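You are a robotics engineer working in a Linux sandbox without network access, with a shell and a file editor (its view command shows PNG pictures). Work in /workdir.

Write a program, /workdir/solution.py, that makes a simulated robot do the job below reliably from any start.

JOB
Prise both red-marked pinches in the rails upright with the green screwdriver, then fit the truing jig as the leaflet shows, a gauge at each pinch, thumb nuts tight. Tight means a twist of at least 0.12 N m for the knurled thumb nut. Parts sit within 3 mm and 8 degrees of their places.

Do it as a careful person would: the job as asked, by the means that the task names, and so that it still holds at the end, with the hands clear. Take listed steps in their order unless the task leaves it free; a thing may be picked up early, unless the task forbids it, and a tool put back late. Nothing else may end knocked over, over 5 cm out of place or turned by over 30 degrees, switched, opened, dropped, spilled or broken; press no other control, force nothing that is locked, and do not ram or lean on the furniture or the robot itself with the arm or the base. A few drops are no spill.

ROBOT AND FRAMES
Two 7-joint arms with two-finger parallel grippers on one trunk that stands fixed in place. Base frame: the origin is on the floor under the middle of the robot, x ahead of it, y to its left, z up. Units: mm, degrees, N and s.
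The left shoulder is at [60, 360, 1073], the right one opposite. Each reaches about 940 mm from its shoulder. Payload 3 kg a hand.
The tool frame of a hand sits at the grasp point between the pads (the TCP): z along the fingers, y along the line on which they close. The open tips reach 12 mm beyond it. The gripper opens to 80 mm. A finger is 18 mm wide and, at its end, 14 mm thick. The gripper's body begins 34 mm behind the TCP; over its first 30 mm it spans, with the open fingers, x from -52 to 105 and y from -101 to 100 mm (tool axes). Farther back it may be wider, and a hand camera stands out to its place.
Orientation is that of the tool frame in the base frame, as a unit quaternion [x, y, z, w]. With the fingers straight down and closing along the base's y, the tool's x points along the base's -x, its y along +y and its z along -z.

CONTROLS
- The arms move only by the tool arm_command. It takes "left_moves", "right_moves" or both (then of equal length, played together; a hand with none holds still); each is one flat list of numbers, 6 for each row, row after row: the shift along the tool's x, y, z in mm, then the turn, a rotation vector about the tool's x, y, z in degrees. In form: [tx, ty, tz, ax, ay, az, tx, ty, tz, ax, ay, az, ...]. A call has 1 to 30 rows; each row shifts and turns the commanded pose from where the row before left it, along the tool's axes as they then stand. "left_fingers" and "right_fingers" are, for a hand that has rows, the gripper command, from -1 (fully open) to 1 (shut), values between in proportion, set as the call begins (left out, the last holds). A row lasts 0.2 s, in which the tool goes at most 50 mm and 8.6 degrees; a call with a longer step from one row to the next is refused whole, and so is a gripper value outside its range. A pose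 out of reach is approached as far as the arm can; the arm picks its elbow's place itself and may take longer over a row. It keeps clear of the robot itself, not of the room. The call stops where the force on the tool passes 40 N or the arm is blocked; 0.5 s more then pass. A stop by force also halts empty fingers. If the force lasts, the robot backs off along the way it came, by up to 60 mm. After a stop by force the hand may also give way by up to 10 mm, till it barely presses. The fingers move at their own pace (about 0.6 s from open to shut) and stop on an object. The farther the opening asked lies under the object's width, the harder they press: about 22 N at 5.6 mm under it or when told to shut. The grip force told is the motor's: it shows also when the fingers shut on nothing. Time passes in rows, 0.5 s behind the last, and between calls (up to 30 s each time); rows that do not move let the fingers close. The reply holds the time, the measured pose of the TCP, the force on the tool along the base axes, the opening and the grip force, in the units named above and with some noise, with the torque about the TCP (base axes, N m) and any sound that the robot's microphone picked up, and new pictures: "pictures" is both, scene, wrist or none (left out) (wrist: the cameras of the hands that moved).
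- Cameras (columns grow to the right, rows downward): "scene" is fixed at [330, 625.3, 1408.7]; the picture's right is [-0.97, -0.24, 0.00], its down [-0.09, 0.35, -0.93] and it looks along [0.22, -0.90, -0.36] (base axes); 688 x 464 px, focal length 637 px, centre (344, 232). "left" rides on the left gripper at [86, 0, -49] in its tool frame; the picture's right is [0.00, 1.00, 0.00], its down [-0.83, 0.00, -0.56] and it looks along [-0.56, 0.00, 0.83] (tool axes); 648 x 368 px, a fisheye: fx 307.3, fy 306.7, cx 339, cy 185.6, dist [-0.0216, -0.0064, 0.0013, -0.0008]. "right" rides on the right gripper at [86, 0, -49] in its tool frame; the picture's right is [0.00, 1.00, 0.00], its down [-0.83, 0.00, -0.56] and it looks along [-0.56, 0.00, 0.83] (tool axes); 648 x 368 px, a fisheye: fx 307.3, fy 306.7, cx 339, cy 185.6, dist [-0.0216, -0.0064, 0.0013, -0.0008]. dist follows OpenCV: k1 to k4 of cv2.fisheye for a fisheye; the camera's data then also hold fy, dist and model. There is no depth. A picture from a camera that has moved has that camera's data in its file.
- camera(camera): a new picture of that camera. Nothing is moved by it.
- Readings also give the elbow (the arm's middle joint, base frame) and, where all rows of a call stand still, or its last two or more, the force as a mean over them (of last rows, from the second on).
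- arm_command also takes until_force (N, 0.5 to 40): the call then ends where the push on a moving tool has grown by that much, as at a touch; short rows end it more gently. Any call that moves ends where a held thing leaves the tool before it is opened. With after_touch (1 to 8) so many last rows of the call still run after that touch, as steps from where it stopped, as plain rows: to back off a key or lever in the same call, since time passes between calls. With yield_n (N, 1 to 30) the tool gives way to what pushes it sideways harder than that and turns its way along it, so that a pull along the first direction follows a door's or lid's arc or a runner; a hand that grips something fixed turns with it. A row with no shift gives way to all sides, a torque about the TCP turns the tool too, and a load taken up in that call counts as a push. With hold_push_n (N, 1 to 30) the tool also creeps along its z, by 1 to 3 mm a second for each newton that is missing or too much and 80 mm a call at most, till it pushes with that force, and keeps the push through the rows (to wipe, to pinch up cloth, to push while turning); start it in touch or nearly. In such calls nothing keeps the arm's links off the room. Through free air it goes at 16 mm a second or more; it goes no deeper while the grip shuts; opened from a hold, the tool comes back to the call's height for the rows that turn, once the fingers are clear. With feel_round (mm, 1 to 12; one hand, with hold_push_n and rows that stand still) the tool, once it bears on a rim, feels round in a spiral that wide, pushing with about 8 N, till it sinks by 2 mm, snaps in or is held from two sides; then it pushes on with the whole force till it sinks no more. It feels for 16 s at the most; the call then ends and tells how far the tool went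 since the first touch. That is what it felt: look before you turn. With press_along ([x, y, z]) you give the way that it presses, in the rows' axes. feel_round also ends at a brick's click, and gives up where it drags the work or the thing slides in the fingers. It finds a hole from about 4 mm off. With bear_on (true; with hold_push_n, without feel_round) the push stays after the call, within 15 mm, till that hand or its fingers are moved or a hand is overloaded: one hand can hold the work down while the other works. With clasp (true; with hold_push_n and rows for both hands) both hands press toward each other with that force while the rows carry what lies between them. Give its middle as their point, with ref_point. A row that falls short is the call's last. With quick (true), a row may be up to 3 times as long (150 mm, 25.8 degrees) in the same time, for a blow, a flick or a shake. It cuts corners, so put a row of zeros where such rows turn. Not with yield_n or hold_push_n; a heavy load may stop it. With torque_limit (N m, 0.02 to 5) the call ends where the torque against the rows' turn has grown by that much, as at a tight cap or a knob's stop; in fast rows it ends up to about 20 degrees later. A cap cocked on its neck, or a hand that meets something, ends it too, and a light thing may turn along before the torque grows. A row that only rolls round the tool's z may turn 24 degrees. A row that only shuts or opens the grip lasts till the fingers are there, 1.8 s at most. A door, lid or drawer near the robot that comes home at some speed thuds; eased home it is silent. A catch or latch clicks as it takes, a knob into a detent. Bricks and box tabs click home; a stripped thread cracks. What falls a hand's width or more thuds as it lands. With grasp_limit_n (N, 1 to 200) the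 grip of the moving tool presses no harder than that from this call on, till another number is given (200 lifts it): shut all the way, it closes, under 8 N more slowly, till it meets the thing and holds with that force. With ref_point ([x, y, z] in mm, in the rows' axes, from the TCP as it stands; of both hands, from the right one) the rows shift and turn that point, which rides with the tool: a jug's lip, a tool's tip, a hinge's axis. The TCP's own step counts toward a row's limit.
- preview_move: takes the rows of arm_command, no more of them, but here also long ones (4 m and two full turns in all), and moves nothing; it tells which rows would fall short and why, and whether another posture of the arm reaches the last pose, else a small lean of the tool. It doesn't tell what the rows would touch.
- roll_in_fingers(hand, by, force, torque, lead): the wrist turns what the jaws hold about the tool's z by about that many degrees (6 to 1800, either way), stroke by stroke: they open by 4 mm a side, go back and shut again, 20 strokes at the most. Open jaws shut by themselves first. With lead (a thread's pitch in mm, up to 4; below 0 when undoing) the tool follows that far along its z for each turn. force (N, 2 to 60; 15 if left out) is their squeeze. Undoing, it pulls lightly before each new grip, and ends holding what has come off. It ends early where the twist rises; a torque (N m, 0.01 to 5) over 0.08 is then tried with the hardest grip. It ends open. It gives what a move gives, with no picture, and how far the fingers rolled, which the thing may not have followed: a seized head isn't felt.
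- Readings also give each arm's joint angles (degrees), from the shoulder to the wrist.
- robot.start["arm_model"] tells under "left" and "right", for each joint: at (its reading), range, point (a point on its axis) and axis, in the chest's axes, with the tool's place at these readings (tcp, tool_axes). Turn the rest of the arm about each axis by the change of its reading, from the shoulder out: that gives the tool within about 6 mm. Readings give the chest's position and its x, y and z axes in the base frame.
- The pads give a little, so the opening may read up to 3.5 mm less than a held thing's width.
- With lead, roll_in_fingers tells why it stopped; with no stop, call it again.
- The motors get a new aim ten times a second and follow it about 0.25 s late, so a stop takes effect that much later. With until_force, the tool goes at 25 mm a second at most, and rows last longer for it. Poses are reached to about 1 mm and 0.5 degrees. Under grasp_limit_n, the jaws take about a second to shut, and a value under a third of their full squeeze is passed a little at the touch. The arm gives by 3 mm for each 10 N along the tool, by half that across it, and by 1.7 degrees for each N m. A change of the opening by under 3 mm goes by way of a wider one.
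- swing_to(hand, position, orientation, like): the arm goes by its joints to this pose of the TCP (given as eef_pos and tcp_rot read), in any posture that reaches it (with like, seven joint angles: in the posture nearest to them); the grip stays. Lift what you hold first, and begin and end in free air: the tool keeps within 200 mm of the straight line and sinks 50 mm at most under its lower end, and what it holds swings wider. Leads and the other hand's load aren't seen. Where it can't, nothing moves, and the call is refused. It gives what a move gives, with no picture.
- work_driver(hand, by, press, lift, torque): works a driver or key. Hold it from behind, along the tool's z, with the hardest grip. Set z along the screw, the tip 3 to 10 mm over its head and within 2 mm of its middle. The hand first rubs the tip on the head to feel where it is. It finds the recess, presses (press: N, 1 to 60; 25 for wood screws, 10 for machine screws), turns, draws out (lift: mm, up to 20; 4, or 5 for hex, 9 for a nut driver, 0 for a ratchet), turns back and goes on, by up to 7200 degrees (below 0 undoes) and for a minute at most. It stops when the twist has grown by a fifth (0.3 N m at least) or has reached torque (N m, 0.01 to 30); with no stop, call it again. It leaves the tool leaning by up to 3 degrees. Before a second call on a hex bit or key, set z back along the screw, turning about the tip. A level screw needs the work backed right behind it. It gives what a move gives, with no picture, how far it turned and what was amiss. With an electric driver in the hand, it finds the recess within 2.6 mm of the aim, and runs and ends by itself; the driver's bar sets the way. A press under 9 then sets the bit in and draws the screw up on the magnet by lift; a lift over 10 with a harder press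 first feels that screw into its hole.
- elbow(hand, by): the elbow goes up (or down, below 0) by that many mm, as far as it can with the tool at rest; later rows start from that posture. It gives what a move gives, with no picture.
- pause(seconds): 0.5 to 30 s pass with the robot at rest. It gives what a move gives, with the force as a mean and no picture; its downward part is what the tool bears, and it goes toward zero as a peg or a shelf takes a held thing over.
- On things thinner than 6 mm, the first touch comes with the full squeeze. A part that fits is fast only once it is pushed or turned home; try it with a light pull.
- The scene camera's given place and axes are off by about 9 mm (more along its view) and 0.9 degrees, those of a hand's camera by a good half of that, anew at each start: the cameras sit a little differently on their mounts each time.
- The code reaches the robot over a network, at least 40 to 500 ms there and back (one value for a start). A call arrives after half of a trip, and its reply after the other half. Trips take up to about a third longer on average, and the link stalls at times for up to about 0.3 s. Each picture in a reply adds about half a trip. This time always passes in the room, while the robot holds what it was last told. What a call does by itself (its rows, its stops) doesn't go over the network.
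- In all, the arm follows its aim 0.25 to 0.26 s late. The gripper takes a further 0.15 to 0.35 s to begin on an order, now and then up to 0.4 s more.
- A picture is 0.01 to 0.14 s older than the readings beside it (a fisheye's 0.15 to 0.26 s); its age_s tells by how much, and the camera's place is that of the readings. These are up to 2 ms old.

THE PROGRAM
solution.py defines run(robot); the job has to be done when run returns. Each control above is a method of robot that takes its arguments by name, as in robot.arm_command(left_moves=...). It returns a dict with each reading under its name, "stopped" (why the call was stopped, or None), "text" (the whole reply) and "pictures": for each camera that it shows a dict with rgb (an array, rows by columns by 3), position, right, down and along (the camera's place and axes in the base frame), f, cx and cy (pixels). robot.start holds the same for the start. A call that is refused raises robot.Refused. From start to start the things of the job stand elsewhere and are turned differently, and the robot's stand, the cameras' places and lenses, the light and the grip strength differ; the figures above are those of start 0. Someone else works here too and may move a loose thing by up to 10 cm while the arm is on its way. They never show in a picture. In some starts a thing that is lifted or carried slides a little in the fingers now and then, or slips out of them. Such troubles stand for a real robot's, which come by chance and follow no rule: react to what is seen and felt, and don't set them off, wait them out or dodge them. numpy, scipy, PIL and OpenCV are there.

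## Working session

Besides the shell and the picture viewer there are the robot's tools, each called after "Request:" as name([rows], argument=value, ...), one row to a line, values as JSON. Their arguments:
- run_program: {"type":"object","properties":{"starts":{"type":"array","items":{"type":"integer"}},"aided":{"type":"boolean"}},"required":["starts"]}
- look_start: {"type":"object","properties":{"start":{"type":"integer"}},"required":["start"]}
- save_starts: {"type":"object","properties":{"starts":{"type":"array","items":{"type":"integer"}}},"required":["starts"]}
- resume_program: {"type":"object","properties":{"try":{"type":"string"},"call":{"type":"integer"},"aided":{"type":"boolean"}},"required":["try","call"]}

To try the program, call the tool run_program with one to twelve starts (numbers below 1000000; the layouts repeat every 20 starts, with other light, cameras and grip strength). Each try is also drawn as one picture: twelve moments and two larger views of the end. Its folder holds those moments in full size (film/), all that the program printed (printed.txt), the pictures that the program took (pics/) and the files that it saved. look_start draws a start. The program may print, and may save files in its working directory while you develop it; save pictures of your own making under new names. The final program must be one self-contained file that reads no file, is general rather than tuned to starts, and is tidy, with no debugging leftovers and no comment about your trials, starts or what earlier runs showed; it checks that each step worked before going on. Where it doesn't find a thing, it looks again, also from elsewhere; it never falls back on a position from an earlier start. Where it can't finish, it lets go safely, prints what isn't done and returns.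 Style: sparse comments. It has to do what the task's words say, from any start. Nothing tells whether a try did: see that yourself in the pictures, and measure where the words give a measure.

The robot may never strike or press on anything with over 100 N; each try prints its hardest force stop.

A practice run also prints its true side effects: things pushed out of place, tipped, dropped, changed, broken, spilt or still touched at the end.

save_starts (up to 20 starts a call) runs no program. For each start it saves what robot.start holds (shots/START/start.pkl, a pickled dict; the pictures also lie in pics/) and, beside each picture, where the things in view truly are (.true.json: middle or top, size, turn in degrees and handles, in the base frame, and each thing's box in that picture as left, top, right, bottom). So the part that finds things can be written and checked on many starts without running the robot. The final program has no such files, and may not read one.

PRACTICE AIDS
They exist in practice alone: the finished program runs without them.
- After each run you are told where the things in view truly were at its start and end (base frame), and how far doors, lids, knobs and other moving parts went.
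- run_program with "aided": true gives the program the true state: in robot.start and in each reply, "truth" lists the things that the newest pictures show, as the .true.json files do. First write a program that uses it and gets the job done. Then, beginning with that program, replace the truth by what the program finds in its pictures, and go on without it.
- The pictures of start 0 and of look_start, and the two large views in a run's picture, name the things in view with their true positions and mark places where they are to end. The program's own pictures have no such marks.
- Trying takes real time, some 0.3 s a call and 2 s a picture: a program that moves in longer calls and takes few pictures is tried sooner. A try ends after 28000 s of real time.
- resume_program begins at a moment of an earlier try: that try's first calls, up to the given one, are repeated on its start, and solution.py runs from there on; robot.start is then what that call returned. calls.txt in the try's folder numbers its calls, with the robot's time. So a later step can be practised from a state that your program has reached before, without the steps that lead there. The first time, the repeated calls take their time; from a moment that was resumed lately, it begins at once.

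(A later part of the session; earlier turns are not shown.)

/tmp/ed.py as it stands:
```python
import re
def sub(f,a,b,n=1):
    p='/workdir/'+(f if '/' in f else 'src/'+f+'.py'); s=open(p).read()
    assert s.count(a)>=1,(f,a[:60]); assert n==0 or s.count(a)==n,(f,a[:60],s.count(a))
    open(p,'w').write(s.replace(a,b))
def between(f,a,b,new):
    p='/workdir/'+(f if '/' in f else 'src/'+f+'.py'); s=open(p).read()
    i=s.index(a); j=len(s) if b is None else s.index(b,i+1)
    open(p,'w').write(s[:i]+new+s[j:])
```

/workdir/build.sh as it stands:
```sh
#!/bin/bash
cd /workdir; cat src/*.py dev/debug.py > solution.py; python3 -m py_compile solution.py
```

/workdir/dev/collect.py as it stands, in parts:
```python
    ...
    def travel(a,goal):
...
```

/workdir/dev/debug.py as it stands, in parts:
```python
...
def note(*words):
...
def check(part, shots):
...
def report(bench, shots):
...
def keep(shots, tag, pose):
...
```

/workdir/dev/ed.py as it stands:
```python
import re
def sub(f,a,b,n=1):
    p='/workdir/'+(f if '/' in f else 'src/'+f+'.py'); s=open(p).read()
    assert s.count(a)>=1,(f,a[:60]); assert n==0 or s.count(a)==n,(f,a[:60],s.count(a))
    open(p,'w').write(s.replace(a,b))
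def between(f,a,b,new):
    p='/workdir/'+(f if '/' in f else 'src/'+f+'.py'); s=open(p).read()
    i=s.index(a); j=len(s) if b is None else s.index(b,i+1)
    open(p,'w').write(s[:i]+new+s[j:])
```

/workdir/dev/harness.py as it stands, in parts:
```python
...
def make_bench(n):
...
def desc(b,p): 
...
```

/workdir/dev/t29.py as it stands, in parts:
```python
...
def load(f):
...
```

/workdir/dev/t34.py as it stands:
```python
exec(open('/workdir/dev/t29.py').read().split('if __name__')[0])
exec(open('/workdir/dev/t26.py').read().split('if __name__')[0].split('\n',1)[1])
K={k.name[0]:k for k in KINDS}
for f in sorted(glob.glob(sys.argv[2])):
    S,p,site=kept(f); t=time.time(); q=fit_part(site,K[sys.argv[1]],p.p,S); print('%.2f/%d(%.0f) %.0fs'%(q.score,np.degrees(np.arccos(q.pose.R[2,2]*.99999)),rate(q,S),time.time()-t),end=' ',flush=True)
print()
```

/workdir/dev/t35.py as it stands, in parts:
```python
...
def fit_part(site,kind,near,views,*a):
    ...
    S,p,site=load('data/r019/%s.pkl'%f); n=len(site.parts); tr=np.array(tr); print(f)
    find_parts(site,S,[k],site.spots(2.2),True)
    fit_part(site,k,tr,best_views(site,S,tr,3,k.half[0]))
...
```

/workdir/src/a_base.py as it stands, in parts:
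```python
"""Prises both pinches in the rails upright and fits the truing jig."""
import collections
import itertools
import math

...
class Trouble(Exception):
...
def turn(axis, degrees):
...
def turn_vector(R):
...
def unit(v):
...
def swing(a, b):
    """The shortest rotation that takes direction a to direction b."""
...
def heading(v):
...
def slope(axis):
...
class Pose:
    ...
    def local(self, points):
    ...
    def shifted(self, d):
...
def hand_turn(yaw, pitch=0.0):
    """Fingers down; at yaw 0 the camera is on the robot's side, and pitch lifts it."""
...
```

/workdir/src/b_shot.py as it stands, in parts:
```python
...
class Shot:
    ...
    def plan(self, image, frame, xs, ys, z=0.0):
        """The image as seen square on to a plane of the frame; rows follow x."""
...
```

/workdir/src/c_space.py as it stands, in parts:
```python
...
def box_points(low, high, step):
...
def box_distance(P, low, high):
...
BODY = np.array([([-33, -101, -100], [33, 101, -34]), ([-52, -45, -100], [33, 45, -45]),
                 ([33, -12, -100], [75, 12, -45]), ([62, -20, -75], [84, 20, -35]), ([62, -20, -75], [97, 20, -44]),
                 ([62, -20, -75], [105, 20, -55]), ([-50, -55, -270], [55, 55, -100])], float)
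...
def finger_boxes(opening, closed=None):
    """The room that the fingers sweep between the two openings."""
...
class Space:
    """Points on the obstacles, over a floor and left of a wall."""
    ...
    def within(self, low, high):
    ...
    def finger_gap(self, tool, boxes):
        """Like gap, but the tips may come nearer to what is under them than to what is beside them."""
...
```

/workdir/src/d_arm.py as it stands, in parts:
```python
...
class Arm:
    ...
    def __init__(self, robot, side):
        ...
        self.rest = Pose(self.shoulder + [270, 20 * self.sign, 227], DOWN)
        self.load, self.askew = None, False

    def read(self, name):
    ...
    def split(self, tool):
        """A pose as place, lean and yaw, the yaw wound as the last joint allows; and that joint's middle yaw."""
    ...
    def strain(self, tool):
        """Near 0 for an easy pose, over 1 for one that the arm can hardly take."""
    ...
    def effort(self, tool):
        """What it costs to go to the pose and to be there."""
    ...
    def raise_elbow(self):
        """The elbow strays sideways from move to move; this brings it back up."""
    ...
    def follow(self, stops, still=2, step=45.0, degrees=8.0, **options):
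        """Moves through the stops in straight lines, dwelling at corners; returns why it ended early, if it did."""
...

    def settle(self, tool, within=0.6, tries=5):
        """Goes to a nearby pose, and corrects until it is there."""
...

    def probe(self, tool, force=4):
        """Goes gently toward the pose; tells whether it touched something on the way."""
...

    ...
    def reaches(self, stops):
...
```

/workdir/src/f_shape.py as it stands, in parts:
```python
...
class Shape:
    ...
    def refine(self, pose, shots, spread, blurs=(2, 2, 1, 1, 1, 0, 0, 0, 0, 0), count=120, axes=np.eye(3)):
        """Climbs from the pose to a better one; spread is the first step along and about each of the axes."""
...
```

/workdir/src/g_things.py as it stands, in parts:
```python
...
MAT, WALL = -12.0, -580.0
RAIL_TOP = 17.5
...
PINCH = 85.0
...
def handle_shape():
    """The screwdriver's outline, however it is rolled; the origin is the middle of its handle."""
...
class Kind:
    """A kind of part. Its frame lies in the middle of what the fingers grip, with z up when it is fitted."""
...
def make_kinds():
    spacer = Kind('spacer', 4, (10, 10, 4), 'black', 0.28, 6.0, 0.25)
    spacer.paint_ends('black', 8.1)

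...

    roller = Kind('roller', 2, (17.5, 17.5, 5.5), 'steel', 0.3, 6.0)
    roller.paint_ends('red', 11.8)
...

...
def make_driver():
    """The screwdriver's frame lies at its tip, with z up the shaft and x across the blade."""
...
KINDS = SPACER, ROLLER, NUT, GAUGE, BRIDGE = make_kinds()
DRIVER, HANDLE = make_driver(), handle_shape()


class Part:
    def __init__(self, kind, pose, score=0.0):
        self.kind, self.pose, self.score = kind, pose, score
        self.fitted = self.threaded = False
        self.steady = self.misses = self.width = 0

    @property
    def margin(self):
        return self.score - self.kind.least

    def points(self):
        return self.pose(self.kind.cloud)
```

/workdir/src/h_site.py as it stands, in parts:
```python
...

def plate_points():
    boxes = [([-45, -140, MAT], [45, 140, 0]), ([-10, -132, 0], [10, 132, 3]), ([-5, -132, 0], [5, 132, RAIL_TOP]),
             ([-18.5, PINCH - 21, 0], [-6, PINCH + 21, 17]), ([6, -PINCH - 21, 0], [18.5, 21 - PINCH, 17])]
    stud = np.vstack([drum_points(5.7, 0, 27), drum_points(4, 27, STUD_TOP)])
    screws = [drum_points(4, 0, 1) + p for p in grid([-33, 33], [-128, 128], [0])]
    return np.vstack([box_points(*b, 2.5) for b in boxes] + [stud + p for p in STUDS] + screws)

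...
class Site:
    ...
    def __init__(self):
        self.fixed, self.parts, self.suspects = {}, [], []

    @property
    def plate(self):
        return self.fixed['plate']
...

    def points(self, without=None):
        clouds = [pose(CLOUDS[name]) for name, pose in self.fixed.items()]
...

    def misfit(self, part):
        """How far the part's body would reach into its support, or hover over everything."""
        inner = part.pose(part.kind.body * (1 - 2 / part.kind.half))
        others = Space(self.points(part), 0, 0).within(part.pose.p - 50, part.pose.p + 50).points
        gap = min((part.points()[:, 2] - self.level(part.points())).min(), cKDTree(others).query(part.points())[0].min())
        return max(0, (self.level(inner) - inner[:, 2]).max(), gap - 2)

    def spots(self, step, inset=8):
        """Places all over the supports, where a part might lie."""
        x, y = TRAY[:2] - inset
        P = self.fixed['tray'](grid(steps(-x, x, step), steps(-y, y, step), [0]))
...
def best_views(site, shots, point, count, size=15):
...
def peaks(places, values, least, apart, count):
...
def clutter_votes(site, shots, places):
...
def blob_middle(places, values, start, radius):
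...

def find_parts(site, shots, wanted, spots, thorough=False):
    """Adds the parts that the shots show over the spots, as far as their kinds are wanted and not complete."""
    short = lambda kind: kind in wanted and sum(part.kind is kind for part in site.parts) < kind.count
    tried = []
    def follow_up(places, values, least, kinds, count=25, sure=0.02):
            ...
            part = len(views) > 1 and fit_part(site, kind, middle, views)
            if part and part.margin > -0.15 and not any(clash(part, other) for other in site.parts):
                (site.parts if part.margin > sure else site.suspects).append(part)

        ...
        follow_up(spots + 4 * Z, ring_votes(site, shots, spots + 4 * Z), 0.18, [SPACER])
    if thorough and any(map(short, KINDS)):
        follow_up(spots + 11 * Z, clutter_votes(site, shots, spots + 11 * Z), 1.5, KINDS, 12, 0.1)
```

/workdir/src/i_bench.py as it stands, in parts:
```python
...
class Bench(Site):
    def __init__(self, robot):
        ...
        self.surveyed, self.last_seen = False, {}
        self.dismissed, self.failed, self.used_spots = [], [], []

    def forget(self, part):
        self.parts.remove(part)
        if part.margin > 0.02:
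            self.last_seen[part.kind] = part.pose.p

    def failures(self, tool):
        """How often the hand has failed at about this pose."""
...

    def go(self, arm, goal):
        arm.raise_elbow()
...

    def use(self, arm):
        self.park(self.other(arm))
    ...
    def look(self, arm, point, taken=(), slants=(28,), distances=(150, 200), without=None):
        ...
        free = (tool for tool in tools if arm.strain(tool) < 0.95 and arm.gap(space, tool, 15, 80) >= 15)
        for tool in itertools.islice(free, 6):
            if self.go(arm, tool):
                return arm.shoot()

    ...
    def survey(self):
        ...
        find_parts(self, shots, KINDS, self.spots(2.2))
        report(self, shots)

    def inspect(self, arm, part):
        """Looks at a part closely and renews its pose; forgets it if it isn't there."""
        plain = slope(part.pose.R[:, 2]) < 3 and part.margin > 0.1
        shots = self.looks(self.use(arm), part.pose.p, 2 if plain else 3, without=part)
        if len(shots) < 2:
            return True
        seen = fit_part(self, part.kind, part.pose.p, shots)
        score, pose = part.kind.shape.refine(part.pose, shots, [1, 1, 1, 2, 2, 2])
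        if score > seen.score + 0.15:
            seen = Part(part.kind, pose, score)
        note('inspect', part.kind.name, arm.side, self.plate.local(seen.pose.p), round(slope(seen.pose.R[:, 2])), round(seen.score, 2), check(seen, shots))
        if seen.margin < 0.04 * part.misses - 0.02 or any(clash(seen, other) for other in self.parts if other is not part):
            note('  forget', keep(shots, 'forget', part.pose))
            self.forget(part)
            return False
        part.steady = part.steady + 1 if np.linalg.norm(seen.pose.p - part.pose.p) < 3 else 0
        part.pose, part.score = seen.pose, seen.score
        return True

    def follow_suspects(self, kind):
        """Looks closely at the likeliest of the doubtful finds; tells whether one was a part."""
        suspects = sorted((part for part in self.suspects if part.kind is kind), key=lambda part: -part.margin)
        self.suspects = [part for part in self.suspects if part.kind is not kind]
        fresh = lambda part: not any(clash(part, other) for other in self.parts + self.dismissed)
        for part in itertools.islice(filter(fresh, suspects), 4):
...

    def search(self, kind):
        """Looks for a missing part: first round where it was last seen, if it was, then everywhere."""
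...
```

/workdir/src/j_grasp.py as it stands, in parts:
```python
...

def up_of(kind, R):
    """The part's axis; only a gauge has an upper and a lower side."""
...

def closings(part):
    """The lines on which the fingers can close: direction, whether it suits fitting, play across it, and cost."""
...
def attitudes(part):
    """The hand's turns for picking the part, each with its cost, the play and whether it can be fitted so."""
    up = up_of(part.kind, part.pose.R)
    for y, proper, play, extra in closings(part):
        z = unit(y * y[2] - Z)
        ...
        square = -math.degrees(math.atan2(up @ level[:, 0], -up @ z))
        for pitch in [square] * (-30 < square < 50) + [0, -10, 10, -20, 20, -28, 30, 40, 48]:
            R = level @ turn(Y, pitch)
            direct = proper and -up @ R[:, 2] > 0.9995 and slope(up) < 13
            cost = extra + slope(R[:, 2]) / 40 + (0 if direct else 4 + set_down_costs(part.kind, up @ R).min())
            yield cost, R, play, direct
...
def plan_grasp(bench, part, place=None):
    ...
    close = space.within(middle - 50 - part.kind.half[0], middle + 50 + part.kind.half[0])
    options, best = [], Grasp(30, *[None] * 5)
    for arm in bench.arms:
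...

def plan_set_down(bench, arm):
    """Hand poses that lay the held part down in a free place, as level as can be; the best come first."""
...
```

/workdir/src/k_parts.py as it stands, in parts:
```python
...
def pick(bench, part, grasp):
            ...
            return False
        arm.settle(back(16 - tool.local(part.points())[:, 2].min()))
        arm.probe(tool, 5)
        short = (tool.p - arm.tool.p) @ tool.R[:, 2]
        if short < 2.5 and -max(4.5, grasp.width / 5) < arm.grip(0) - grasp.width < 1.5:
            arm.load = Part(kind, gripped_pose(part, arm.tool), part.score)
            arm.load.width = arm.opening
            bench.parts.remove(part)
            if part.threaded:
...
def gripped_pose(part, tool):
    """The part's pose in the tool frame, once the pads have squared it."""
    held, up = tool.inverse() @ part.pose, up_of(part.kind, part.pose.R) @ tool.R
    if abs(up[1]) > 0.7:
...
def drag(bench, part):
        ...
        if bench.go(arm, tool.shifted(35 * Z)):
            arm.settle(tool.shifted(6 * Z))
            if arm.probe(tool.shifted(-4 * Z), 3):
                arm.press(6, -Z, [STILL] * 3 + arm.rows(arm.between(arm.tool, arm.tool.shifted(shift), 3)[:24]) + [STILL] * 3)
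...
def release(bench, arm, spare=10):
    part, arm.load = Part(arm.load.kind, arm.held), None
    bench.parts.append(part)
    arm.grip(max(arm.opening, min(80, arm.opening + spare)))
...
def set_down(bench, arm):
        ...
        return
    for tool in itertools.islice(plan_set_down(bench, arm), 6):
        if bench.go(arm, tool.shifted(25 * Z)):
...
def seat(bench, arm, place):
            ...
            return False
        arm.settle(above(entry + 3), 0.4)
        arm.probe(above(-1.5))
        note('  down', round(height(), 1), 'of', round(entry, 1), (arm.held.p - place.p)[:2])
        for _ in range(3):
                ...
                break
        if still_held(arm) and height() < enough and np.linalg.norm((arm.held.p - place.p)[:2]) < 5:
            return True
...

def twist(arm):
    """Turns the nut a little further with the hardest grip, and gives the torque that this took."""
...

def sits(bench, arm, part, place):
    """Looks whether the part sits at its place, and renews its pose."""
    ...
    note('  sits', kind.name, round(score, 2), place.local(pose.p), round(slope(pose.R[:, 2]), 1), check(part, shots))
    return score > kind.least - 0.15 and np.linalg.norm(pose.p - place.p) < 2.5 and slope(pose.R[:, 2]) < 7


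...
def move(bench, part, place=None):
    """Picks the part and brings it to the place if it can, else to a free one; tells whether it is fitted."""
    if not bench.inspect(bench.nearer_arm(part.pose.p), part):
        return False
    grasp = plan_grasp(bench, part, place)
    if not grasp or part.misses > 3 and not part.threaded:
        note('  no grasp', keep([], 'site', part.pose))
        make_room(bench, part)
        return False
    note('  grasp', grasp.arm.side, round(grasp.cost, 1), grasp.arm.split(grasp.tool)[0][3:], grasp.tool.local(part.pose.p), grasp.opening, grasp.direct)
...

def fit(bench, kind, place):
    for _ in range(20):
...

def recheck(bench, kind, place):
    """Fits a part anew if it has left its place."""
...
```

```bash
cd /workdir; cp -r src /tmp/src_019b; cat > /tmp/e.py <<'E'
exec(open('/workdir/dev/ed.py').read())
# --- things
sub('g_things',"Kind('spacer', 4, (10, 10, 4), 'black', 0.28,","Kind('spacer', 4, (10, 10, 4), 'black', 0.27,")
sub('g_things',"'steel', 0.3, 6.0)","'steel', 0.2, 6.0)")
between('g_things',"class Part:","    @property\n    def margin",'''class Part:
    """A part; if it is sided, its upper side is known, and its z points there."""

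    def __init__(self, kind, pose, score=0.0):
        self.kind, self.pose, self.score = kind, pose, score
        self.sided, self.fitted, self.threaded = kind is GAUGE, False, False
        self.steady = self.misses = self.width = 0

    @property
    def up(self):
        return self.pose.R[:, 2] * (1 if self.sided or self.pose.R[2, 2] >= 0 else -1)

''')
sub('g_things',"DRIVER, HANDLE = make_driver(), handle_shape()\n","DRIVER, HANDLE = make_driver(), handle_shape()\nFLIP = Pose([0, 0, 0], turn(X, 180))\n")
# --- site
between('h_site',"def plate_points():","    stud = np",'''PLATE_BOXES = np.array([([-45, -140, MAT], [45, 140, 0]), ([-10, -132, 0], [10, 132, 3]), ([-5, -132, 0], [5, 132, RAIL_TOP]),
                        ([-18.5, PINCH - 21, 0], [-6, PINCH + 21, 17]), ([6, -PINCH - 21, 0], [18.5, 21 - PINCH, 17])])


def plate_points():
''')
sub('h_site',"[box_points(*b, 2.5) for b in boxes] + [stud","[box_points(*box, 2.5) for box in PLATE_BOXES] + [stud")
between('h_site',"    def misfit(","    def spots(",'''    def misfit(self, part):
        """How far the part's body would reach into its support or the rails, or hover over everything."""
        inner, P = part.pose(part.kind.body * (1 - 2 / part.kind.half)), part.points()
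        sunk = [-box_distance(self.plate.local(inner), *box).min() for box in PLATE_BOXES]
        feet = P[P[:, 2] < P[:, 2].min() + 3] if slope(part.up) > 45 else P
        others = Space(self.points(part), 0, 0).within(part.pose.p - 50, part.pose.p + 50).points
        gap = min((feet[:, 2] - self.level(feet)).min(), cKDTree(others).query(feet)[0].min())
        return max(0, (self.level(inner) - inner[:, 2]).max(), 2 * max(sunk), gap - 2)

''')
sub('h_site',"def find_parts(",'''def contested(site, part, shots, known=None):
    """Whether another part that takes the same room explains the shots as well."""
    rivals = [other for other in site.parts if other is not known and clash(part, other)]
    margin = lambda other: other.kind.shape.refine(other.pose, shots, [1, 1, 1, 2, 2, 2])[0] - other.kind.least
    return any(other.fitted or other.kind is part.kind or margin(other) > min(part.margin, 0.1) for other in rivals)


def find_parts(''')
sub('h_site',"not any(clash(part, other) for other in site.parts):\n                (site","not contested(site, part, views):\n                (site")
# --- arm
sub('d_arm',"        self.load, self.askew = None, False\n","        self.posture = list(self.reading[side + '_joint angles'])\n        self.load, self.askew = None, False\n")
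sub('d_arm',"    def points(self):\n        hand",'''    def swing_to_rest(self):
        try:
            self.reading = self.robot.swing_to(hand=self.side, position=self.rest.p.tolist(), like=self.posture,
                                               orientation=Rotation.from_matrix(self.rest.R).as_quat().tolist())
        except self.robot.Refused:
            return False
        return not self.reading['stopped']

    def points(self):
        hand''')
between('d_arm',"    def settle(","    def probe(",'''    def settle(self, tool, within=0.6):
        """Goes to a nearby pose, and corrects until it is there; tells whether it touched nothing."""
        for _ in range(5):
            miss, twist = self.tool.p - tool.p, np.linalg.norm(turn_vector(self.tool.R.T @ tool.R))
            if max(np.hypot(*miss[:2]), abs(miss[2]) / 2, twist) < within:
                break
            if self.follow([tool], step=5, degrees=4, until_force=8):
                return False
        return True

''')
# --- bench
between('i_bench',"    def go(self","    def use(self",'''    def travel(self, arm, goal):
        """Tells whether the hand got to the goal; None if there is no way."""
        arm.raise_elbow()
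        for stops in itertools.islice(self.routes(arm, goal), 5):
            if not stops or arm.reaches(stops):
                stopped = stops and arm.follow(stops, still=3, step=30 if arm.load else 45)
                return bool(not stopped and np.linalg.norm(arm.tool.p - goal.p) < 12)
        note('no route', arm.side, goal.p - self.plate.p, arm.split(goal)[0][3:], round(arm.strain(goal), 2), arm.read('joint angles'))
        return None

    def unwind(self, arm):
        """Lifts the hand clear of everything, and swings the arm back to its rest and its first posture."""
        if arm.load and arm.load.kind is DRIVER:
            return False
        above = arm.tool.shifted(Z * max(0, arm.rest.p[2] - arm.tool.p[2]))
        if not any(self.travel(arm, above.shifted(share * (arm.rest.p - above.p))) for share in (0, 0.25, 0.5)):
            arm.follow([above], step=20)
        done = arm.tool.p[2] > arm.rest.p[2] - 60 and arm.swing_to_rest()
        note('unwind', arm.side, done, arm.read('joint angles'), arm.reading['stopped'])
        return done

    def go(self, arm, goal):
        arrived = self.travel(arm, goal)
        return self.unwind(arm) and self.travel(arm, goal) if arrived is None else arrived

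    def park(self, arm):
        if np.linalg.norm(arm.tool.p - arm.rest.p) > 20 and not self.go(arm, arm.rest):
            arm.follow([arm.tool.shifted(Z * max(0, arm.rest.p[2] - arm.tool.p[2])), arm.rest], step=20)

''')
sub('i_bench',"""        for tool in itertools.islice(free, 6):
            if self.go(arm, tool):
""","""        for count, tool in enumerate(itertools.islice(free, 7)):
            if (self.go if count == 3 else self.travel)(arm, tool):
""")
between('i_bench',"    def inspect(","    def follow_suspects",'''    def inspect(self, arm, part):
        """Looks at a part closely and renews its pose; forgets it if it isn't there."""
        plain = slope(part.up) < 3 and part.margin > 0.1
        shots = self.looks(self.use(arm), part.pose.p, 2 if plain else 3, without=part)
        if len(shots) < 2:
            return True
        seen = fit_part(self, part.kind, part.pose.p, shots, 6 if plain else 12)
        score, pose = part.kind.shape.refine(part.pose, shots, [1, 1, 1, 2, 2, 2])
        if score > seen.score + 0.15 and self.misfit(Part(part.kind, pose)) < 2:
            seen = Part(part.kind, pose, score)
        note('inspect', part.kind.name, arm.side, self.plate.local(seen.pose.p), round(slope(seen.pose.R[:, 2])), round(seen.score, 2), check(seen, shots))
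        if seen.margin < 0.04 * part.misses - 0.02 or contested(self, seen, shots, part):
            note('  forget', keep(shots, 'forget', part.pose))
            self.forget(part)
            return False
        part.steady = part.steady + 1 if np.linalg.norm(seen.pose.p - part.pose.p) < 3 else 0
        flipped = part.kind.round and seen.pose.R[:, 2] @ part.pose.R[:, 2] < 0
        part.pose, part.score = seen.pose @ FLIP if flipped else seen.pose, seen.score
        return True

''')
sub('i_bench',"""fresh = lambda part: not any(clash(part, other) for other in self.parts + self.dismissed)""",
"""fresh = lambda part: not any(other.kind is kind and clash(part, other) for other in self.parts + self.dismissed)""")
between('i_bench',"    def search(self, kind):",None,'''    def pick_out(self, kind, shots, spots):
        """Tells whether the shots, or a closer look, show one more part of this kind."""
        count = len(self.parts)
        find_parts(self, shots, [kind], spots, True)
        note('search', kind.name, len(shots), [(self.plate.local(p.pose.p), round(p.score, 2)) for p in self.parts[count:] + self.suspects], keep(shots, 'search', self.plate))
        return len(self.parts) > count or self.follow_suspects(kind)

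    def search_round(self, kind, point):
        near = lambda P, limit: P[np.linalg.norm((P - point)[:, :2], axis=1) < limit]
        point = np.r_[point[:2], self.level(point)]
        self.dismissed = []
        shots = self.looks(self.use(self.nearer_arm(point)), point, 3, distances=(210, 260))
        return self.pick_out(kind, shots, near(self.spots(2.2), 110)) or \\
            self.pick_out(kind, shots + self.sweep(self.arms, near(self.spots(90, 20), 130)), near(self.spots(2.2), 220))

    def search(self, kind):
        if self.follow_suspects(kind):
            return
        for slant, step in ((0, 110), (25, 110), (40, 90)):
            if self.pick_out(kind, self.sweep(self.arms, self.spots(step, 20), slants=(slant, 20)), self.spots(2.2)):
                return
            self.dismissed = []
        raise Trouble('a %s was not found' % kind.name)
''')
# --- grasps
between('j_grasp',"def up_of(","def closings(",'''def set_down_costs(part, up):
    """For each of PITCHES, how badly a hand would lay down a part whose axis is up in the tool frame; and its tilt at rest."""
    level = np.sin(np.radians(PITCHES)) * up[0] - np.cos(np.radians(PITCHES)) * up[2]
    tilt = np.degrees(np.arccos(np.clip(level if part.sided else np.abs(level), -1, 1)))
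    steep = np.maximum(0, np.maximum(PITCHES - 45, -26 - PITCHES))
    if part.kind is DRIVER:
        return (90 - tilt) / 5 + steep / 3, 0 * tilt
    rest = 90 * np.digitize(tilt, (6, 128) if part.kind is GAUGE else (45, 116))
    return rest / 10 + np.abs(tilt - rest) / 15 + steep / (8 if part.sided else 3) + np.abs(PITCHES) / 100, rest


''')
sub('j_grasp',"    up = up_of(part.kind, part.pose.R)\n    for y,","    up = part.up\n    for y,")
sub('j_grasp',"[0, -10, 10, -20, 20, -28, 30, 40, 48]:","[0, -10, 10, -20, 20, -28, 30, 40, 48] + [-35, 55] * part.sided:")
sub('j_grasp',"direct = proper and -up @ R[:, 2] > 0.9995 and slope(up) < 13","direct = proper and -up @ R[:, 2] > 0.9995 and up[2] > 0.975")
sub('j_grasp',"set_down_costs(part.kind, up @ R).min())","set_down_costs(part, up @ R)[0].min())")
sub('j_grasp',"Grasp(30, *[None] * 5)","Grasp(40, *[None] * 5)")
between('j_grasp',"def plan_set_down(",None,'''def next_pick_cost(bench, space, part, pose, tilt):
    """What it will cost to pick a part that is let go at the pose and comes to rest at this tilt."""
    if not tilt:
        return 0
    kind, up, rested = part.kind, pose.R[:, 2], copy.copy(part)
    R = swing(up, unit(up * [1, 1, 0]) if tilt == 90 else -Z) @ pose.R
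    rested.pose = Pose([*pose.p[:2], bench.level(pose.p) - (kind.cloud @ R[2]).min()], R)
    for cost, R, _, _ in sorted(attitudes(rested), key=lambda attitude: attitude[0]):
        tool = Pose(rested.pose.p - 6 * R[:, 2], R)
        if min(arm.strain(tool) for arm in bench.arms) < 0.8 and space.gap(tool, BODY, 5) >= 5:
            return cost
    return 40


def plan_set_down(bench, arm):
    """Hand poses that lay the held part down in a free place, as nearly upright as can be; the best come first."""
    part, held, space = arm.load, arm.load.pose, bench.space(arm)
    costs, tilts_at_rest = set_down_costs(part, held.R[:, 2])
    choices = [k for k, _ in peaks(np.c_[np.arange(len(costs)), 0 * PITCHES], -costs, -99, 5, 10)]
    fingers = finger_boxes(min(80, arm.opening + 14), arm.opening)
    spots, spot_costs = free_spots(bench, part.kind)
    options = []
    for level in np.unique(spots[:, 2]):
        on = spots[:, 2] == level
        for spot in peaks(spots[on], -spot_costs[on], -99, 30, 12):
            near, spot_cost = space.within(spot - 300, spot + 300), spot_costs[(spots == spot).all(1)][0]
            for yaw, k in itertools.product(range(0, 360, 45), choices):
                R = hand_turn(yaw, PITCHES[k])
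                tool = Pose(spot - R @ held.p - Z * (part.kind.cloud @ (R @ held.R)[2]).min(), R)
                options.append((costs[k] + spot_cost + arm.effort(tool), tool, tilts_at_rest[k], near, (*spot, yaw)))
    plans = {}
    for cost, tool, tilt, near, key in sorted(options, key=lambda option: option[0]):
        if len(plans) > 5 and cost + 4 * (tilt > 0) > min(plan[0] for plan in plans.values()):
            break
        if key not in plans and arm.strain(tool) < 0.9 and near.gap(tool, BODY, 3) >= 3:
            if near.finger_gap(tool.shifted(0.7 * Z), fingers) > 2.5:
                plans[key] = cost + next_pick_cost(bench, near, part, tool @ held, tilt), tool
    return [tool for _, tool in sorted(plans.values(), key=lambda plan: plan[0])]
''')
sub('a_base',"import collections\n","import collections\nimport copy\n")
# --- parts
between('k_parts',"            arm.load = Part(kind, gripped_pose","            bench.parts.remove(part)","            arm.load, part.pose, part.width = part, gripped_pose(part, arm.tool), arm.opening\n")
sub('k_parts',"""        arm.settle(back(16 - tool.local(part.points())[:, 2].min()))
        arm.probe(tool, 5)
""","""        if arm.settle(back(16 - tool.local(part.points())[:, 2].min())):
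            arm.probe(tool, 5)
""")
sub('k_parts',"up_of(part.kind, part.pose.R) @ tool.R","part.up @ tool.R")
sub('k_parts',"""            arm.settle(tool.shifted(6 * Z))
            if arm.probe(tool.shifted(-4 * Z), 3):""","""            if arm.settle(tool.shifted(6 * Z)) and arm.probe(tool.shifted(-4 * Z), 3):""")
sub('k_parts',"""    part, arm.load = Part(arm.load.kind, arm.held), None
""","""    part = arm.load
    part.pose, arm.load = arm.held, None
    part.steady, part.misses, part.threaded = 0, 0, False
""")
sub('k_parts',"for tool in itertools.islice(plan_set_down(bench, arm), 6):","for tool in plan_set_down(bench, arm)[:6]:")
sub('k_parts',"""        arm.settle(above(entry + 3), 0.4)
        arm.probe(above(-1.5))
""","""        if arm.settle(above(entry + 3), 0.4):
            arm.probe(above(-1.5))
""")
between('k_parts',"        if still_held(arm) and height() < enough and","def twist",'''        home = still_held(arm) and height() < enough and np.linalg.norm((arm.held.p - place.p)[:2]) < 5
        # A nut takes the thread only with its lower side; upside down it slides all the way.
        inverted = home and kind is NUT and height() < 3
        if home and not inverted:
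            return True
        arm.follow([arm.tool.shifted(Z * (entry + 16 - height()))], step=8)
        if inverted:
            arm.load.pose, arm.load.sided = arm.load.pose @ FLIP, True
            return False
    return False


''')
between('k_parts',"def fit(bench","def recheck",'''def fell_home(bench, kind, place):
    """Whether a part that has gone missing sits at its place."""
    part = Part(kind, place)
    part.fitted = sits(bench, bench.use(bench.nearer_arm(place.p)), part, place) and part.margin > 0 and kind is not NUT
    if part.fitted:
        bench.parts.append(part)
    return part.fitted


def fit(bench, kind, place):
    for _ in range(25):
        while bench.last_seen:
            lost, point = bench.last_seen.popitem()
            if not bench.search_round(lost, point) and lost is kind and fell_home(bench, kind, place):
                return
        blockers = sorted(in_the_way(bench, kind, place), key=lambda part: part.kind is kind)
        loose = [part for part in bench.parts if part.kind is kind and not part.fitted]
        distance = lambda part: np.linalg.norm(part.pose.p - place.p) + 200 * (part.sided and part.up[2] < 0.9)
        if len(blockers) > 1 or blockers and blockers[0].kind is not kind:
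            move(bench, blockers[0])
        elif not loose:
            bench.search(kind)
        elif move(bench, min(blockers or loose, key=distance), place):
            return
    raise Trouble('a %s could not be fitted' % kind.name)


''')
E
python3 /tmp/e.py && ./build.sh; grep -n "up_of\|set_down_costs\|\.settle(" src/*.py | cut -c1-150
```

```text
src/j_grasp.py:9:def set_down_costs(part, up):
src/j_grasp.py:42:            cost = extra + slope(R[:, 2]) / 40 + (0 if direct else 4 + set_down_costs(part, up @ R)[0].min())
src/j_grasp.py:178:    costs, tilts_at_rest = set_down_costs(part, held.R[:, 2])
src/k_parts.py:15:        if arm.settle(back(16 - tool.local(part.points())[:, 2].min())):
src/k_parts.py:53:            if arm.settle(tool.shifted(6 * Z)) and arm.probe(tool.shifted(-4 * Z), 3):
src/k_parts.py:130:        if arm.settle(above(entry + 3), 0.4):
src/l_driver.py:22:    arm.settle(tool.shifted(approach), 1)
src/l_driver.py:25:        arm.settle(tool, 0.8)
src/l_driver.py:155:    arm.settle(at(0, y - 27 * side, RAIL_TOP + 6))
src/l_driver.py:160:        arm.settle(at(0, y - 27 * side, 15))
src/l_driver.py:192:        arm.settle(at(x, y, entry + 4), 0.4)
```

```bash
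cd /workdir; cat > /tmp/e.py <<'E'
exec(open('/workdir/dev/ed.py').read())
between('i_bench',"    def forget(","    def failures",'''    def dismissals(self, part):
        """How often a close look has shown no such part there."""
        return sum(other.kind is part.kind and clash(part, other) for other in self.dismissed)

''')
sub('i_bench',"            self.forget(part)\n","            self.parts.remove(part)\n            self.dismissed.append(part)\n")
sub('i_bench',"6 if plain else 12","6 if plain else 9")
between('i_bench',"        fresh = lambda part:","    def pick_out",'''        known = lambda part: any(other.kind is kind and clash(part, other) for other in self.parts)
        for part in itertools.islice((part for part in suspects if not known(part) and not self.dismissals(part)), 4):
            self.parts.append(part)
            if self.inspect(self.nearer_arm(part.pose.p), part):
                return True
        return False

''')
sub('i_bench',"        find_parts(self, shots, [kind], spots, True)\n","        find_parts(self, shots, [kind], spots)\n")
sub('i_bench',"        self.dismissed = []\n        shots = self.looks","        shots = self.looks")
sub('i_bench',"        report(self, shots)\n","""        report(self, shots)
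        for kind in KINDS:
            if self.lacks(kind):
                self.follow_suspects(kind)
""")
between('i_bench',"    def dismissals(","    def failures","")
sub('i_bench',"        self.dismissed, self.failed, self.used_spots = [], [], []","        self.failed, self.used_spots = [], []")
sub('h_site',"        self.fixed, self.parts, self.suspects = {}, [], []\n","        self.fixed, self.parts, self.suspects, self.dismissed = {}, [], [], []\n")
sub('h_site',"    def points(self, without=None):",'''    def lacks(self, kind):
        return sum(part.kind is kind for part in self.parts) < kind.count

    def dismissals(self, part):
        """How often a close look has shown no such part there."""
        return sum(other.kind is part.kind and clash(part, other) for other in self.dismissed)

    def points(self, without=None):''')
sub('h_site',"def find_parts(site, shots, wanted, spots, thorough=False):","def find_parts(site, shots, wanted, spots):")
sub('h_site',"kind in wanted and sum(part.kind is kind for part in site.parts) < kind.count","kind in wanted and site.lacks(kind)")
sub('h_site',"    if thorough and any(","    if any(")
sub('h_site',"if part and part.margin > -0.15 and not contested","if part and part.margin > -0.15 and site.dismissals(part) < 2 and not contested")
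sub('k_parts',"    return score > kind.least - 0.15 and np.linalg.norm(pose.p - place.p) < 2.5 and slope(pose.R[:, 2]) < 7\n","    return part.margin > -0.15 and in_place(part, place)\n")
sub('k_parts',"def sits(",'''def in_place(part, place):
    square = part.up[2] > math.cos(math.radians(7)) and (part.kind.round or abs(part.pose.R[:, 0] @ place.R[:, 0]) > 0.995)
    return square and np.linalg.norm(part.pose.p - place.p) < 2.5


def sits(''')
sub('k_parts',"""    if not bench.inspect(bench.nearer_arm(part.pose.p), part):
        return False
""","""    if not bench.inspect(bench.nearer_arm(part.pose.p), part):
        bench.last_seen[part.kind] = part.pose.p
        return False
    if place and part.kind is not NUT and in_place(part, place):
        part.fitted = True
        return True
""")
between('k_parts',"def fell_home","        blockers = sorted",'''def search_place(bench, kind, place):
    """Looks whether a part that has gone missing has dropped onto its stud or into the groove."""
    part = Part(kind, place)
    sits(bench, bench.use(bench.nearer_arm(place.p)), part, place)
    if part.margin > 0 and not any(clash(part, other) for other in bench.parts):
        part.threaded = kind is NUT
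        bench.parts.append(part)


def fit(bench, kind, place):
    phantom(bench, kind, place)
    for _ in range(25):
        while bench.last_seen:
            lost, point = bench.last_seen.popitem()
            if bench.lacks(lost) and not bench.search_round(lost, point) and lost is kind:
                search_place(bench, kind, place)
''')
open('/workdir/dev/debug.py','a').write('''

def phantom(bench, kind, place):
    if kind is not GAUGE and int(bench.plate.p[0] + bench.plate.p[1]) // 25 % 2:
        note('phantom:')
        sits(bench, bench.use(bench.nearer_arm(place.p)), Part(kind, place), place)
''')
E
python3 /tmp/e.py && ./build.sh; sed -i 's/,site.spots(2.2),True)/,site.spots(2.2))/; s/,site.spots(2.2),.edge. in f)/,site.spots(2.2))/' dev/t26.py dev/t3[2-5].py
cat > dev/t36.py <<'E'
exec(open('/workdir/dev/harness.py').read().split("if __name__")[0])
def play(b,p,place):
    out=[]
    for step in range(7):
        t=time.time(); g=plan_grasp(b,p,place)
        if not g:
            d=plan_drag(b,p)
            if not d: out.append('STUCK'); break
            p.pose=p.pose.shifted(d[2]); b.used_spots.append(p.pose.p); out.append('drag'); continue
        if g.direct: out.append('DIRECT %.0f'%g.cost); break
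        a=g.arm; a.reading=dict(a.reading); R=g.tool.R
        a.reading[a.side+'_eef_pos']=g.tool.p+45*Z; a.reading[a.side+'_tcp_rot']=Rotation.from_matrix(R).as_quat(); a.reading[a.side+'_opening']=g.width
        b.parts.remove(p); p.pose=gripped_pose(p,g.tool); a.load=p; t1=time.time()
        tool=plan_set_down(b,a)[0]; pose=tool@p.pose; a.load=None; b.parts.append(p); p.pose=pose
        tilt=np.degrees(np.arccos(np.clip(p.up[2],-1,1))); rest=90*np.digitize(tilt,(9,137) if p.kind is GAUGE else (54,126))
        R=swing(p.up,[Z,unit(p.up*[1,1,0]),-Z][rest//90])@pose.R; p.pose=Pose([*pose.p[:2],b.level(pose.p)-(p.kind.cloud@R[2]).min()],R); b.used_spots.append(p.pose.p)
        out.append('[c%.0f pick %d set %d tilt %d->%d at %s %.0f+%.0fs]'%(g.cost,-np.degrees(np.arcsin(-g.tool.R[2,0])),-np.degrees(np.arcsin(-tool.R[2,0])),tilt,rest,b.plate.local(p.pose.p).astype(int),t1-t,time.time()-t1))
        a.reading[a.side+'_eef_pos']=a.rest.p; a.reading[a.side+'_tcp_rot']=[0,1,0,0]
    return ' '.join(out)
for arg in sys.argv[1:]:
    n,k,tilt=arg.split(':'); b=make_bench(int(n)); K={k.name[0]:k for k in KINDS}[k]
    place=[b.plate@pl for kk,pl in assembly() if kk is K][0]
    ps=[p for p in b.parts if p.kind is K]; p=max(ps,key=lambda p:slope(p.up)-p.pose.p[2]/100)
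    if tilt:
        R=turn(Z,heading(p.pose.R[:,0]))@turn(X,float(tilt)); p.pose=Pose([*p.pose.p[:2],b.level(p.pose.p)-(K.cloud@R[2]).min()],R); p.sided=True
    print(arg,desc(b,p),play(b,p,place),flush=True)
E
export OMP_NUM_THREADS=1; (python3 dev/t36.py 14:g: 17:g:90 3:g:180 9:g:90 18:s: 12:r: >/tmp/o1 2>&1 & python3 dev/t36.py 19:t:180 3:t:180 7:t: 11:t: 1:t: 19:r: > /tmp/o2 2>&1; wait); cat /tmp/o1 /tmp/o2
```

```text
14:g: ga(81,-150,8 t89) [c22 pick -9 set -10 tilt 89->90 at [ -14 -236   14] 5+6s] [c12 pick -27 set 57 tilt 5->0 at [-97   4   7] 1+1s] DIRECT 5
17:g:90 ga(103,-312,8 t89) [c17 pick 0 set 0 tilt 90->90 at [ -14 -236   14] 2+8s] [c12 pick -27 set 57 tilt 5->0 at [-97   4   7] 1+1s] DIRECT 5
3:g:180 ga(23,-324,7 t0) [c21 pick 0 set 52 tilt 127->90 at [ -50 -236   14] 2+9s] [c13 pick -27 set 57 tilt 5->0 at [-97 -32   7] 1+2s] DIRECT 5
9:g:90 ga(195,-276,8 t89) [c18 pick -9 set -10 tilt 89->90 at [ -14 -236   14] 2+5s] [c12 pick -27 set 57 tilt 5->0 at [-97  -8   7] 1+1s] DIRECT 5
18:s: sp(87,-234,9 t89) [c16 pick 0 set 0 tilt 90->90 at [-97 -32  -2] 1+6s] [c11 pick -19 set 26 tilt 43->0 at [-97   4  -7] 2+2s] DIRECT 2
12:r: ro(-129,-225,17 t89) [c20 pick 0 set 0 tilt 90->90 at [-97 -20   5] 3+1s] [c8 pick -27 set 39 tilt 23->0 at [-97 -20  -6] 0+1s] DIRECT 2
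19:t:180 th(-124,-294,7 t0) [c22 pick -19 set 45 tilt 114->90 at [-97   4  -1] 3+8s] [c10 pick 0 set 46 tilt 44->0 at [-97  28  -4] 3+3s] DIRECT 2
3:t:180 th(-64,-144,7 t0) [c22 pick -9 set -10 tilt 179->180 at [-97 -32  -4] 6+54s] [c19 pick -19 set 45 tilt 114->90 at [-97 -56  -1] 13+6s] [c15 pick 0 set 46 tilt 44->0 at [-97 -32  -4] 4+2s] DIRECT 2
7:t: th(-59,-82,10 t89) [c16 pick -9 set 0 tilt 90->90 at [-97 -80  -1] 2+5s] [c9 pick -9 set 39 tilt 41->0 at [ -97 -104   -4] 1+2s] DIRECT 1
11:t: th(-116,-186,10 t89) [c14 pick 0 set 46 tilt 44->0 at [-97 -44  -4] 2+1s] DIRECT 1
1:t: th(8,-155,11 t89) [c10 pick 0 set 46 tilt 44->0 at [-85  40  -4] 1+1s] DIRECT 2
19:r: ro(-9,-146,17 t66) [c9 pick -9 set 39 tilt 17->0 at [-97   4  -6] 1+1s] DIRECT 2
```

```bash
cd /workdir; cat > /tmp/e.py <<'E'
exec(open('/workdir/dev/ed.py').read())
sub('j_grasp',"""    rest = 90 * np.digitize(tilt, (6, 128) if part.kind is GAUGE else (45, 116))
    return rest / 10 + np.abs(tilt - rest) / 15 + steep""","""    limits, care = ((6, 128), 6) if part.kind is GAUGE else ((45, 116), 15)
    rest = 90 * np.digitize(tilt, limits)
    return rest / 10 + np.abs(tilt - rest) / care + steep""")
E
python3 /tmp/e.py; export OMP_NUM_THREADS=1; F=(data/r01[689]/*/survey*.pkl data/r016/survey001.pkl); echo ${#F[@]}; (python3 dev/t26.py ${F[@]:0:4} >/tmp/o1 2>&1 & (python3 dev/t26.py ${F[@]:4}; python3 dev/t36.py 14:g: 3:g:180) > /tmp/o2 2>&1; wait); cat /tmp/o1 /tmp/o2
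```

```text
8
/42/survey001.pkl 10 25s b0.70/0(1) r0.74/0(1) r0.73/0(1) g0.55/0(1) t0.52/0(1) t0.47/0(1) g0.22/0(1) s0.68/0(0) s0.53/0(0) s0.67/0(0) | ? s0.24/0(0) s0.24/0(0)
/43/survey001.pkl 10 19s b0.72/0(0) r0.69/5(1) r0.61/0(1) g0.43/0(1) g0.41/0(1) t0.55/0(1) t0.40/0(1) s0.64/0(0) s0.63/0(1) s0.63/0(0) | ? s0.18/0(0) s0.20/0(0)
/44/survey001.pkl 11 17s b0.83/0(1) r0.65/0(1) r0.67/0(1) g0.44/0(1) t0.44/0(1) t0.48/0(1) g0.37/0(1) s0.53/0(0) s0.68/0(0) s0.57/0(0) s0.40/0(0) | ?
/47/survey001.pkl 11 16s b0.82/0(1) r0.69/0(1) r0.65/0(1) t0.47/0(1) g0.49/0(1) g0.55/0(1) t0.51/82(1) s0.55/0(1) s0.65/0(0) s0.34/0(1) s0.43/0(1) | ?
/72/survey001.pkl 10 21s b0.78/0(1) r0.68/0(1) g0.32/0(1) t0.34/23(0) g0.58/0(1) t0.59/34(1) s0.56/0(0) s0.54/0(1) s0.61/0(0) s0.64/0(0) | ?
/78/survey001.pkl 10 18s b0.83/0(0) r0.58/0(0) r0.57/0(1) g0.57/0(1) g0.55/0(1) t0.44/0(1) t0.43/0(1) s0.56/0(0) s0.53/0(0) s0.55/0(0) | ? s0.32/89(1) s0.12/89(13)
/79/survey001.pkl 10 22s b0.82/0(1) r0.67/0(1) g0.53/0(1) t0.47/0(1) t0.36/0(1) g0.36/0(1) s0.65/0(1) s0.64/0(0) s0.54/0(0) s0.45/0(0) | ? r0.30/67(1) r0.29/67(1)
016/survey001.pkl 11 17s b0.82/0(1) r0.70/0(1) r0.74/0(1) t0.50/0(1) g0.47/0(0) t0.41/0(1) g0.38/0(1) s0.62/0(1) s0.61/0(1) s0.69/0(0) s0.48/0(1) | ?
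14:g: ga(81,-150,8 t89) [c22 pick -9 set -10 tilt 89->90 at [-97   4  -4] 5+5s] [c15 pick 0 set 0 tilt 89->90 at [-97 -20  -4] 1+5s] [c15 pick 0 set 0 tilt 89->90 at [-97  28  -4] 1+5s] [c15 pick 0 set 0 tilt 89->90 at [-97 -44  -4] 1+4s] [c15 pick 0 set 0 tilt 89->90 at [-97   4  -4] 1+4s] [c15 pick 0 set 0 tilt 89->90 at [-97 -20  -4] 1+4s] [c15 pick 0 set 0 tilt 89->90 at [-97  28  -4] 1+5s]
3:g:180 ga(23,-324,7 t0) [c25 pick 0 set 0 tilt 179->180 at [-97 -32  -5] 3+11s] [c22 pick -9 set 44 tilt 125->90 at [ -14 -236   14] 9+9s] [c12 pick -27 set 62 tilt 0->0 at [  32 -260   26] 1+2s] DIRECT 1
```

```bash
cd /workdir; sed -i 's|return rest / 10 + |return rest / 5 + |; s|Grasp(40, |Grasp(60, |; s|^    return 40$|    return 60|' src/j_grasp.py; cat > dev/t32.py <<'E'
exec(open('/workdir/dev/t29.py').read().split('if __name__')[0])
true=np.array([411,-225,977.])
for f in ['72/survey001','72/search004','72/search005']:
    S,p,site=load('data/r019/%s.pkl'%f)
    V=best_views(site,S,true,3,17); pose=Pose(true+[0,0,.5],turn(Z,2)@turn(Y,90)); sc,pose=ROLLER.shape.refine(pose,V,[1,1,1,1,1,1])
    print(f,round(sc,2),site.misfit(Part(ROLLER,pose)),[np.round(ROLLER.shape.fit(pose.p[None],pose.R[None],[s]),2).ravel().tolist()+[round(abs(unit(s.eye.p-true)[0]),2)] for s in V],fit_part(site,ROLLER,true,V).score)
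    P=site.spots(2.2)+11*Z; v=clutter_votes(site,S,P); pk=np.array(list(peaks(P,v,1.0,12,40))); i=np.linalg.norm(pk-true,axis=1).argmin(); print(i,pk[i]-true,blob_middle(P,v,pk[i],21.5)-true)
E
export OMP_NUM_THREADS=1; (python3 dev/t36.py 14:g: 3:g:180 3:t:180 >/tmp/o1 2>&1 & (python3 dev/t32.py; python3 dev/t34.py s 'data/r018/4[209]/forget*';python3 dev/t34.py s 'data/r019/71/forget*') > /tmp/o2 2>&1; wait); cat /tmp/o1 /tmp/o2; grep -h -B1 "forget" data/r018/4[029]/log.txt data/r019/71/log.txt | grep inspect | cut -c1-120
```

```text
14:g: ga(81,-150,8 t89) [c31 pick -9 set -10 tilt 89->90 at [ -14 -236   14] 5+5s] [c12 pick -27 set -28 tilt 89->90 at [ -50 -236   14] 1+7s] [c12 pick -27 set -28 tilt 89->90 at [ -50 -236   14] 1+7s] [c12 pick -27 set -28 tilt 89->90 at [ -14 -236   14] 1+7s] [c12 pick -27 set -28 tilt 89->90 at [ -14 -236   14] 1+7s] [c12 pick -27 set -28 tilt 89->90 at [ -50 -236   14] 1+7s] [c12 pick -27 set -28 tilt 89->90 at [ -50 -236   14] 1+7s]
3:g:180 ga(23,-324,7 t0) [c34 pick 0 set 62 tilt 117->90 at [  32 -260   14] 2+10s] [c15 pick -27 set 62 tilt 0->0 at [ -50 -236   26] 1+2s] DIRECT 2
3:t:180 th(-64,-144,7 t0) [c31 pick -9 set -10 tilt 179->180 at [-97 -32  -4] 5+51s] [c28 pick -19 set 45 tilt 114->90 at [-97 -56  -1] 12+6s] [c15 pick 0 set 46 tilt 44->0 at [-97 -32  -4] 4+2s] DIRECT 2
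72/survey001 0.17 0 [[0.46, 0.6, np.float64(0.18)], [0.43, 0.48, np.float64(0.14)], [0.42, 0.58, np.float64(0.13)]] 0.14406252351660304
38 [-2.23 -7.04 -5.91] [ 3.77 -6.95 -2.68]
72/search004 0.4 0 [[0.4, 0.93, np.float64(0.33)], [0.61, 0.69, np.float64(0.05)], [0.57, 0.91, np.float64(0.03)]] 0.3859824430416924
6 [-0.04 -4.84 -5.91] [ 4.81 -1.51 -1.94]
72/search005 0.27 0 [[0.37, 0.76, np.float64(0.22)], [0.4, 0.99, np.float64(0.43)], [0.45, 0.4, np.float64(0.16)]] 0.261464751816468
6 [-4.43 -2.64 -5.91] [ 3.49 -2.39 -2.59]
-0.19/0(99) 1s 0.07/89(99) 1s 0.07/89(99) 1s 0.06/89(99) 1s 0.02/89(66) 1s 0.05/89(99) 1s 0.03/89(67) 1s -0.24/89(99) 1s 0.07/89(99) 1s 0.17/73(99) 0s 
0.45/0(1) 1s 0.05/0(99) 0s 
1312 inspect thumb nut right [-120.4 -234.4   -1. ] 90 0.02 TRUE[ 0.1  0.4 -0.1] t90
 991 inspect spacer right [  34.2 -146.2   -6.3] 70 0.35 TRUE[-11.2 146.3  10.3] t0
1019 inspect spacer right [  29.7 -146.7   -1.7] 82 0.31 TRUE[ -6.7 146.8   5.7] t0
1029 inspect spacer right [  36.1 -150.8   -2. ] 90 0.25 TRUE[-13.1 150.9   6. ] t0
1061 inspect spacer right [ 52.1 -60.5   6.4] 65 0.28 TRUE[-29.   60.6  -2.3] t0
1192 inspect spacer right [  33.  -150.6   -2. ] 90 0.23 TRUE[-10.  150.7   6. ] t0
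1263 inspect spacer right [ 55.7 -58.8  -3.2] 68 0.32 TRUE[-32.5  58.8   7.2] t0
1274 inspect spacer right [ 12.4 -89.3   6.7] 64 0.14 TRUE[10.7 89.4 -2.7] t0
1410 inspect spacer right [  24.3 -150.6   -1.1] 74 0.33 TRUE[ -1.3 150.7   5.1] t0
 650 inspect roller right [-107.2   50.5  -15.1] 80 -0.1 TRUE[20.8 -0.8  8. ] t0
 495 inspect spacer right [-94.5  -7.7  -8. ] 0 0.26 TRUE[-1.1  3.2  0.3] t0
1043 inspect bridge left [-80.4 122.6  -7.5] 0 -0.54 TRUE[-15.3  56.9  -0.2] t0
```

```bash
cd /workdir; cat > /tmp/e.py <<'E'
exec(open('/workdir/dev/ed.py').read())
sub('j_grasp',"""    choices = [k for k, _ in peaks(np.c_[np.arange(len(costs)), 0 * PITCHES], -costs, -99, 5, 10)]
""","""    scale = np.c_[np.arange(len(costs)), 0 * PITCHES]
    choices = {k for apart, count in ((7, 8), (0, 6 * (part.kind is GAUGE))) for k, _ in peaks(scale, -costs, -99, apart, count)}
""")
sub('h_site',"1.5, KINDS, 12, 0.1)","1.5, KINDS, 20, 0.1)")
E
python3 /tmp/e.py; export OMP_NUM_THREADS=1; (python3 dev/t36.py 14:g: 5:g:90 16:g:90 >/tmp/o1 2>&1 & (python3 dev/t34.py t 'data/r018/40/forget*';python3 dev/t34.py t 'data/r019/60/forget*'; python3 dev/t36.py 2:g:90 7:g:90) > /tmp/o2 2>&1; wait); cat /tmp/o1 /tmp/o2; ./build.sh
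```

```text
14:g: ga(81,-150,8 t89) [c31 pick -9 set -10 tilt 89->90 at [ -14 -236   14] 5+6s] [c12 pick -27 set 59 tilt 3->0 at [-97   4   7] 1+3s] DIRECT 5
5:g:90 ga(96,-328,8 t89) [c27 pick 0 set -16 tilt 90->90 at [ -50 -236   20] 1+8s] [c17 pick -26 set 58 tilt 4->0 at [-97   4   7] 0+2s] DIRECT 5
16:g:90 ga(94,-321,8 t89) [c27 pick 0 set -16 tilt 90->90 at [ -50 -236   20] 2+6s] [c16 pick -26 set 58 tilt 4->0 at [-97   4   7] 0+4s] DIRECT 5
0.24/91(1) 1s 
-0.53/89(99) 0s 
2:g:90 ga(100,-322,8 t89) [c22 pick -27 set 59 tilt 2->0 at [-97 -20   7] 0+3s] DIRECT 5
7:g:90 ga(72,-140,8 t89) [c26 pick -9 set -10 tilt 89->90 at [ -26 -260   14] 1+5s] [c13 pick 47 set -39 tilt 3->0 at [  21 -236   26] 1+4s] DIRECT 2
```

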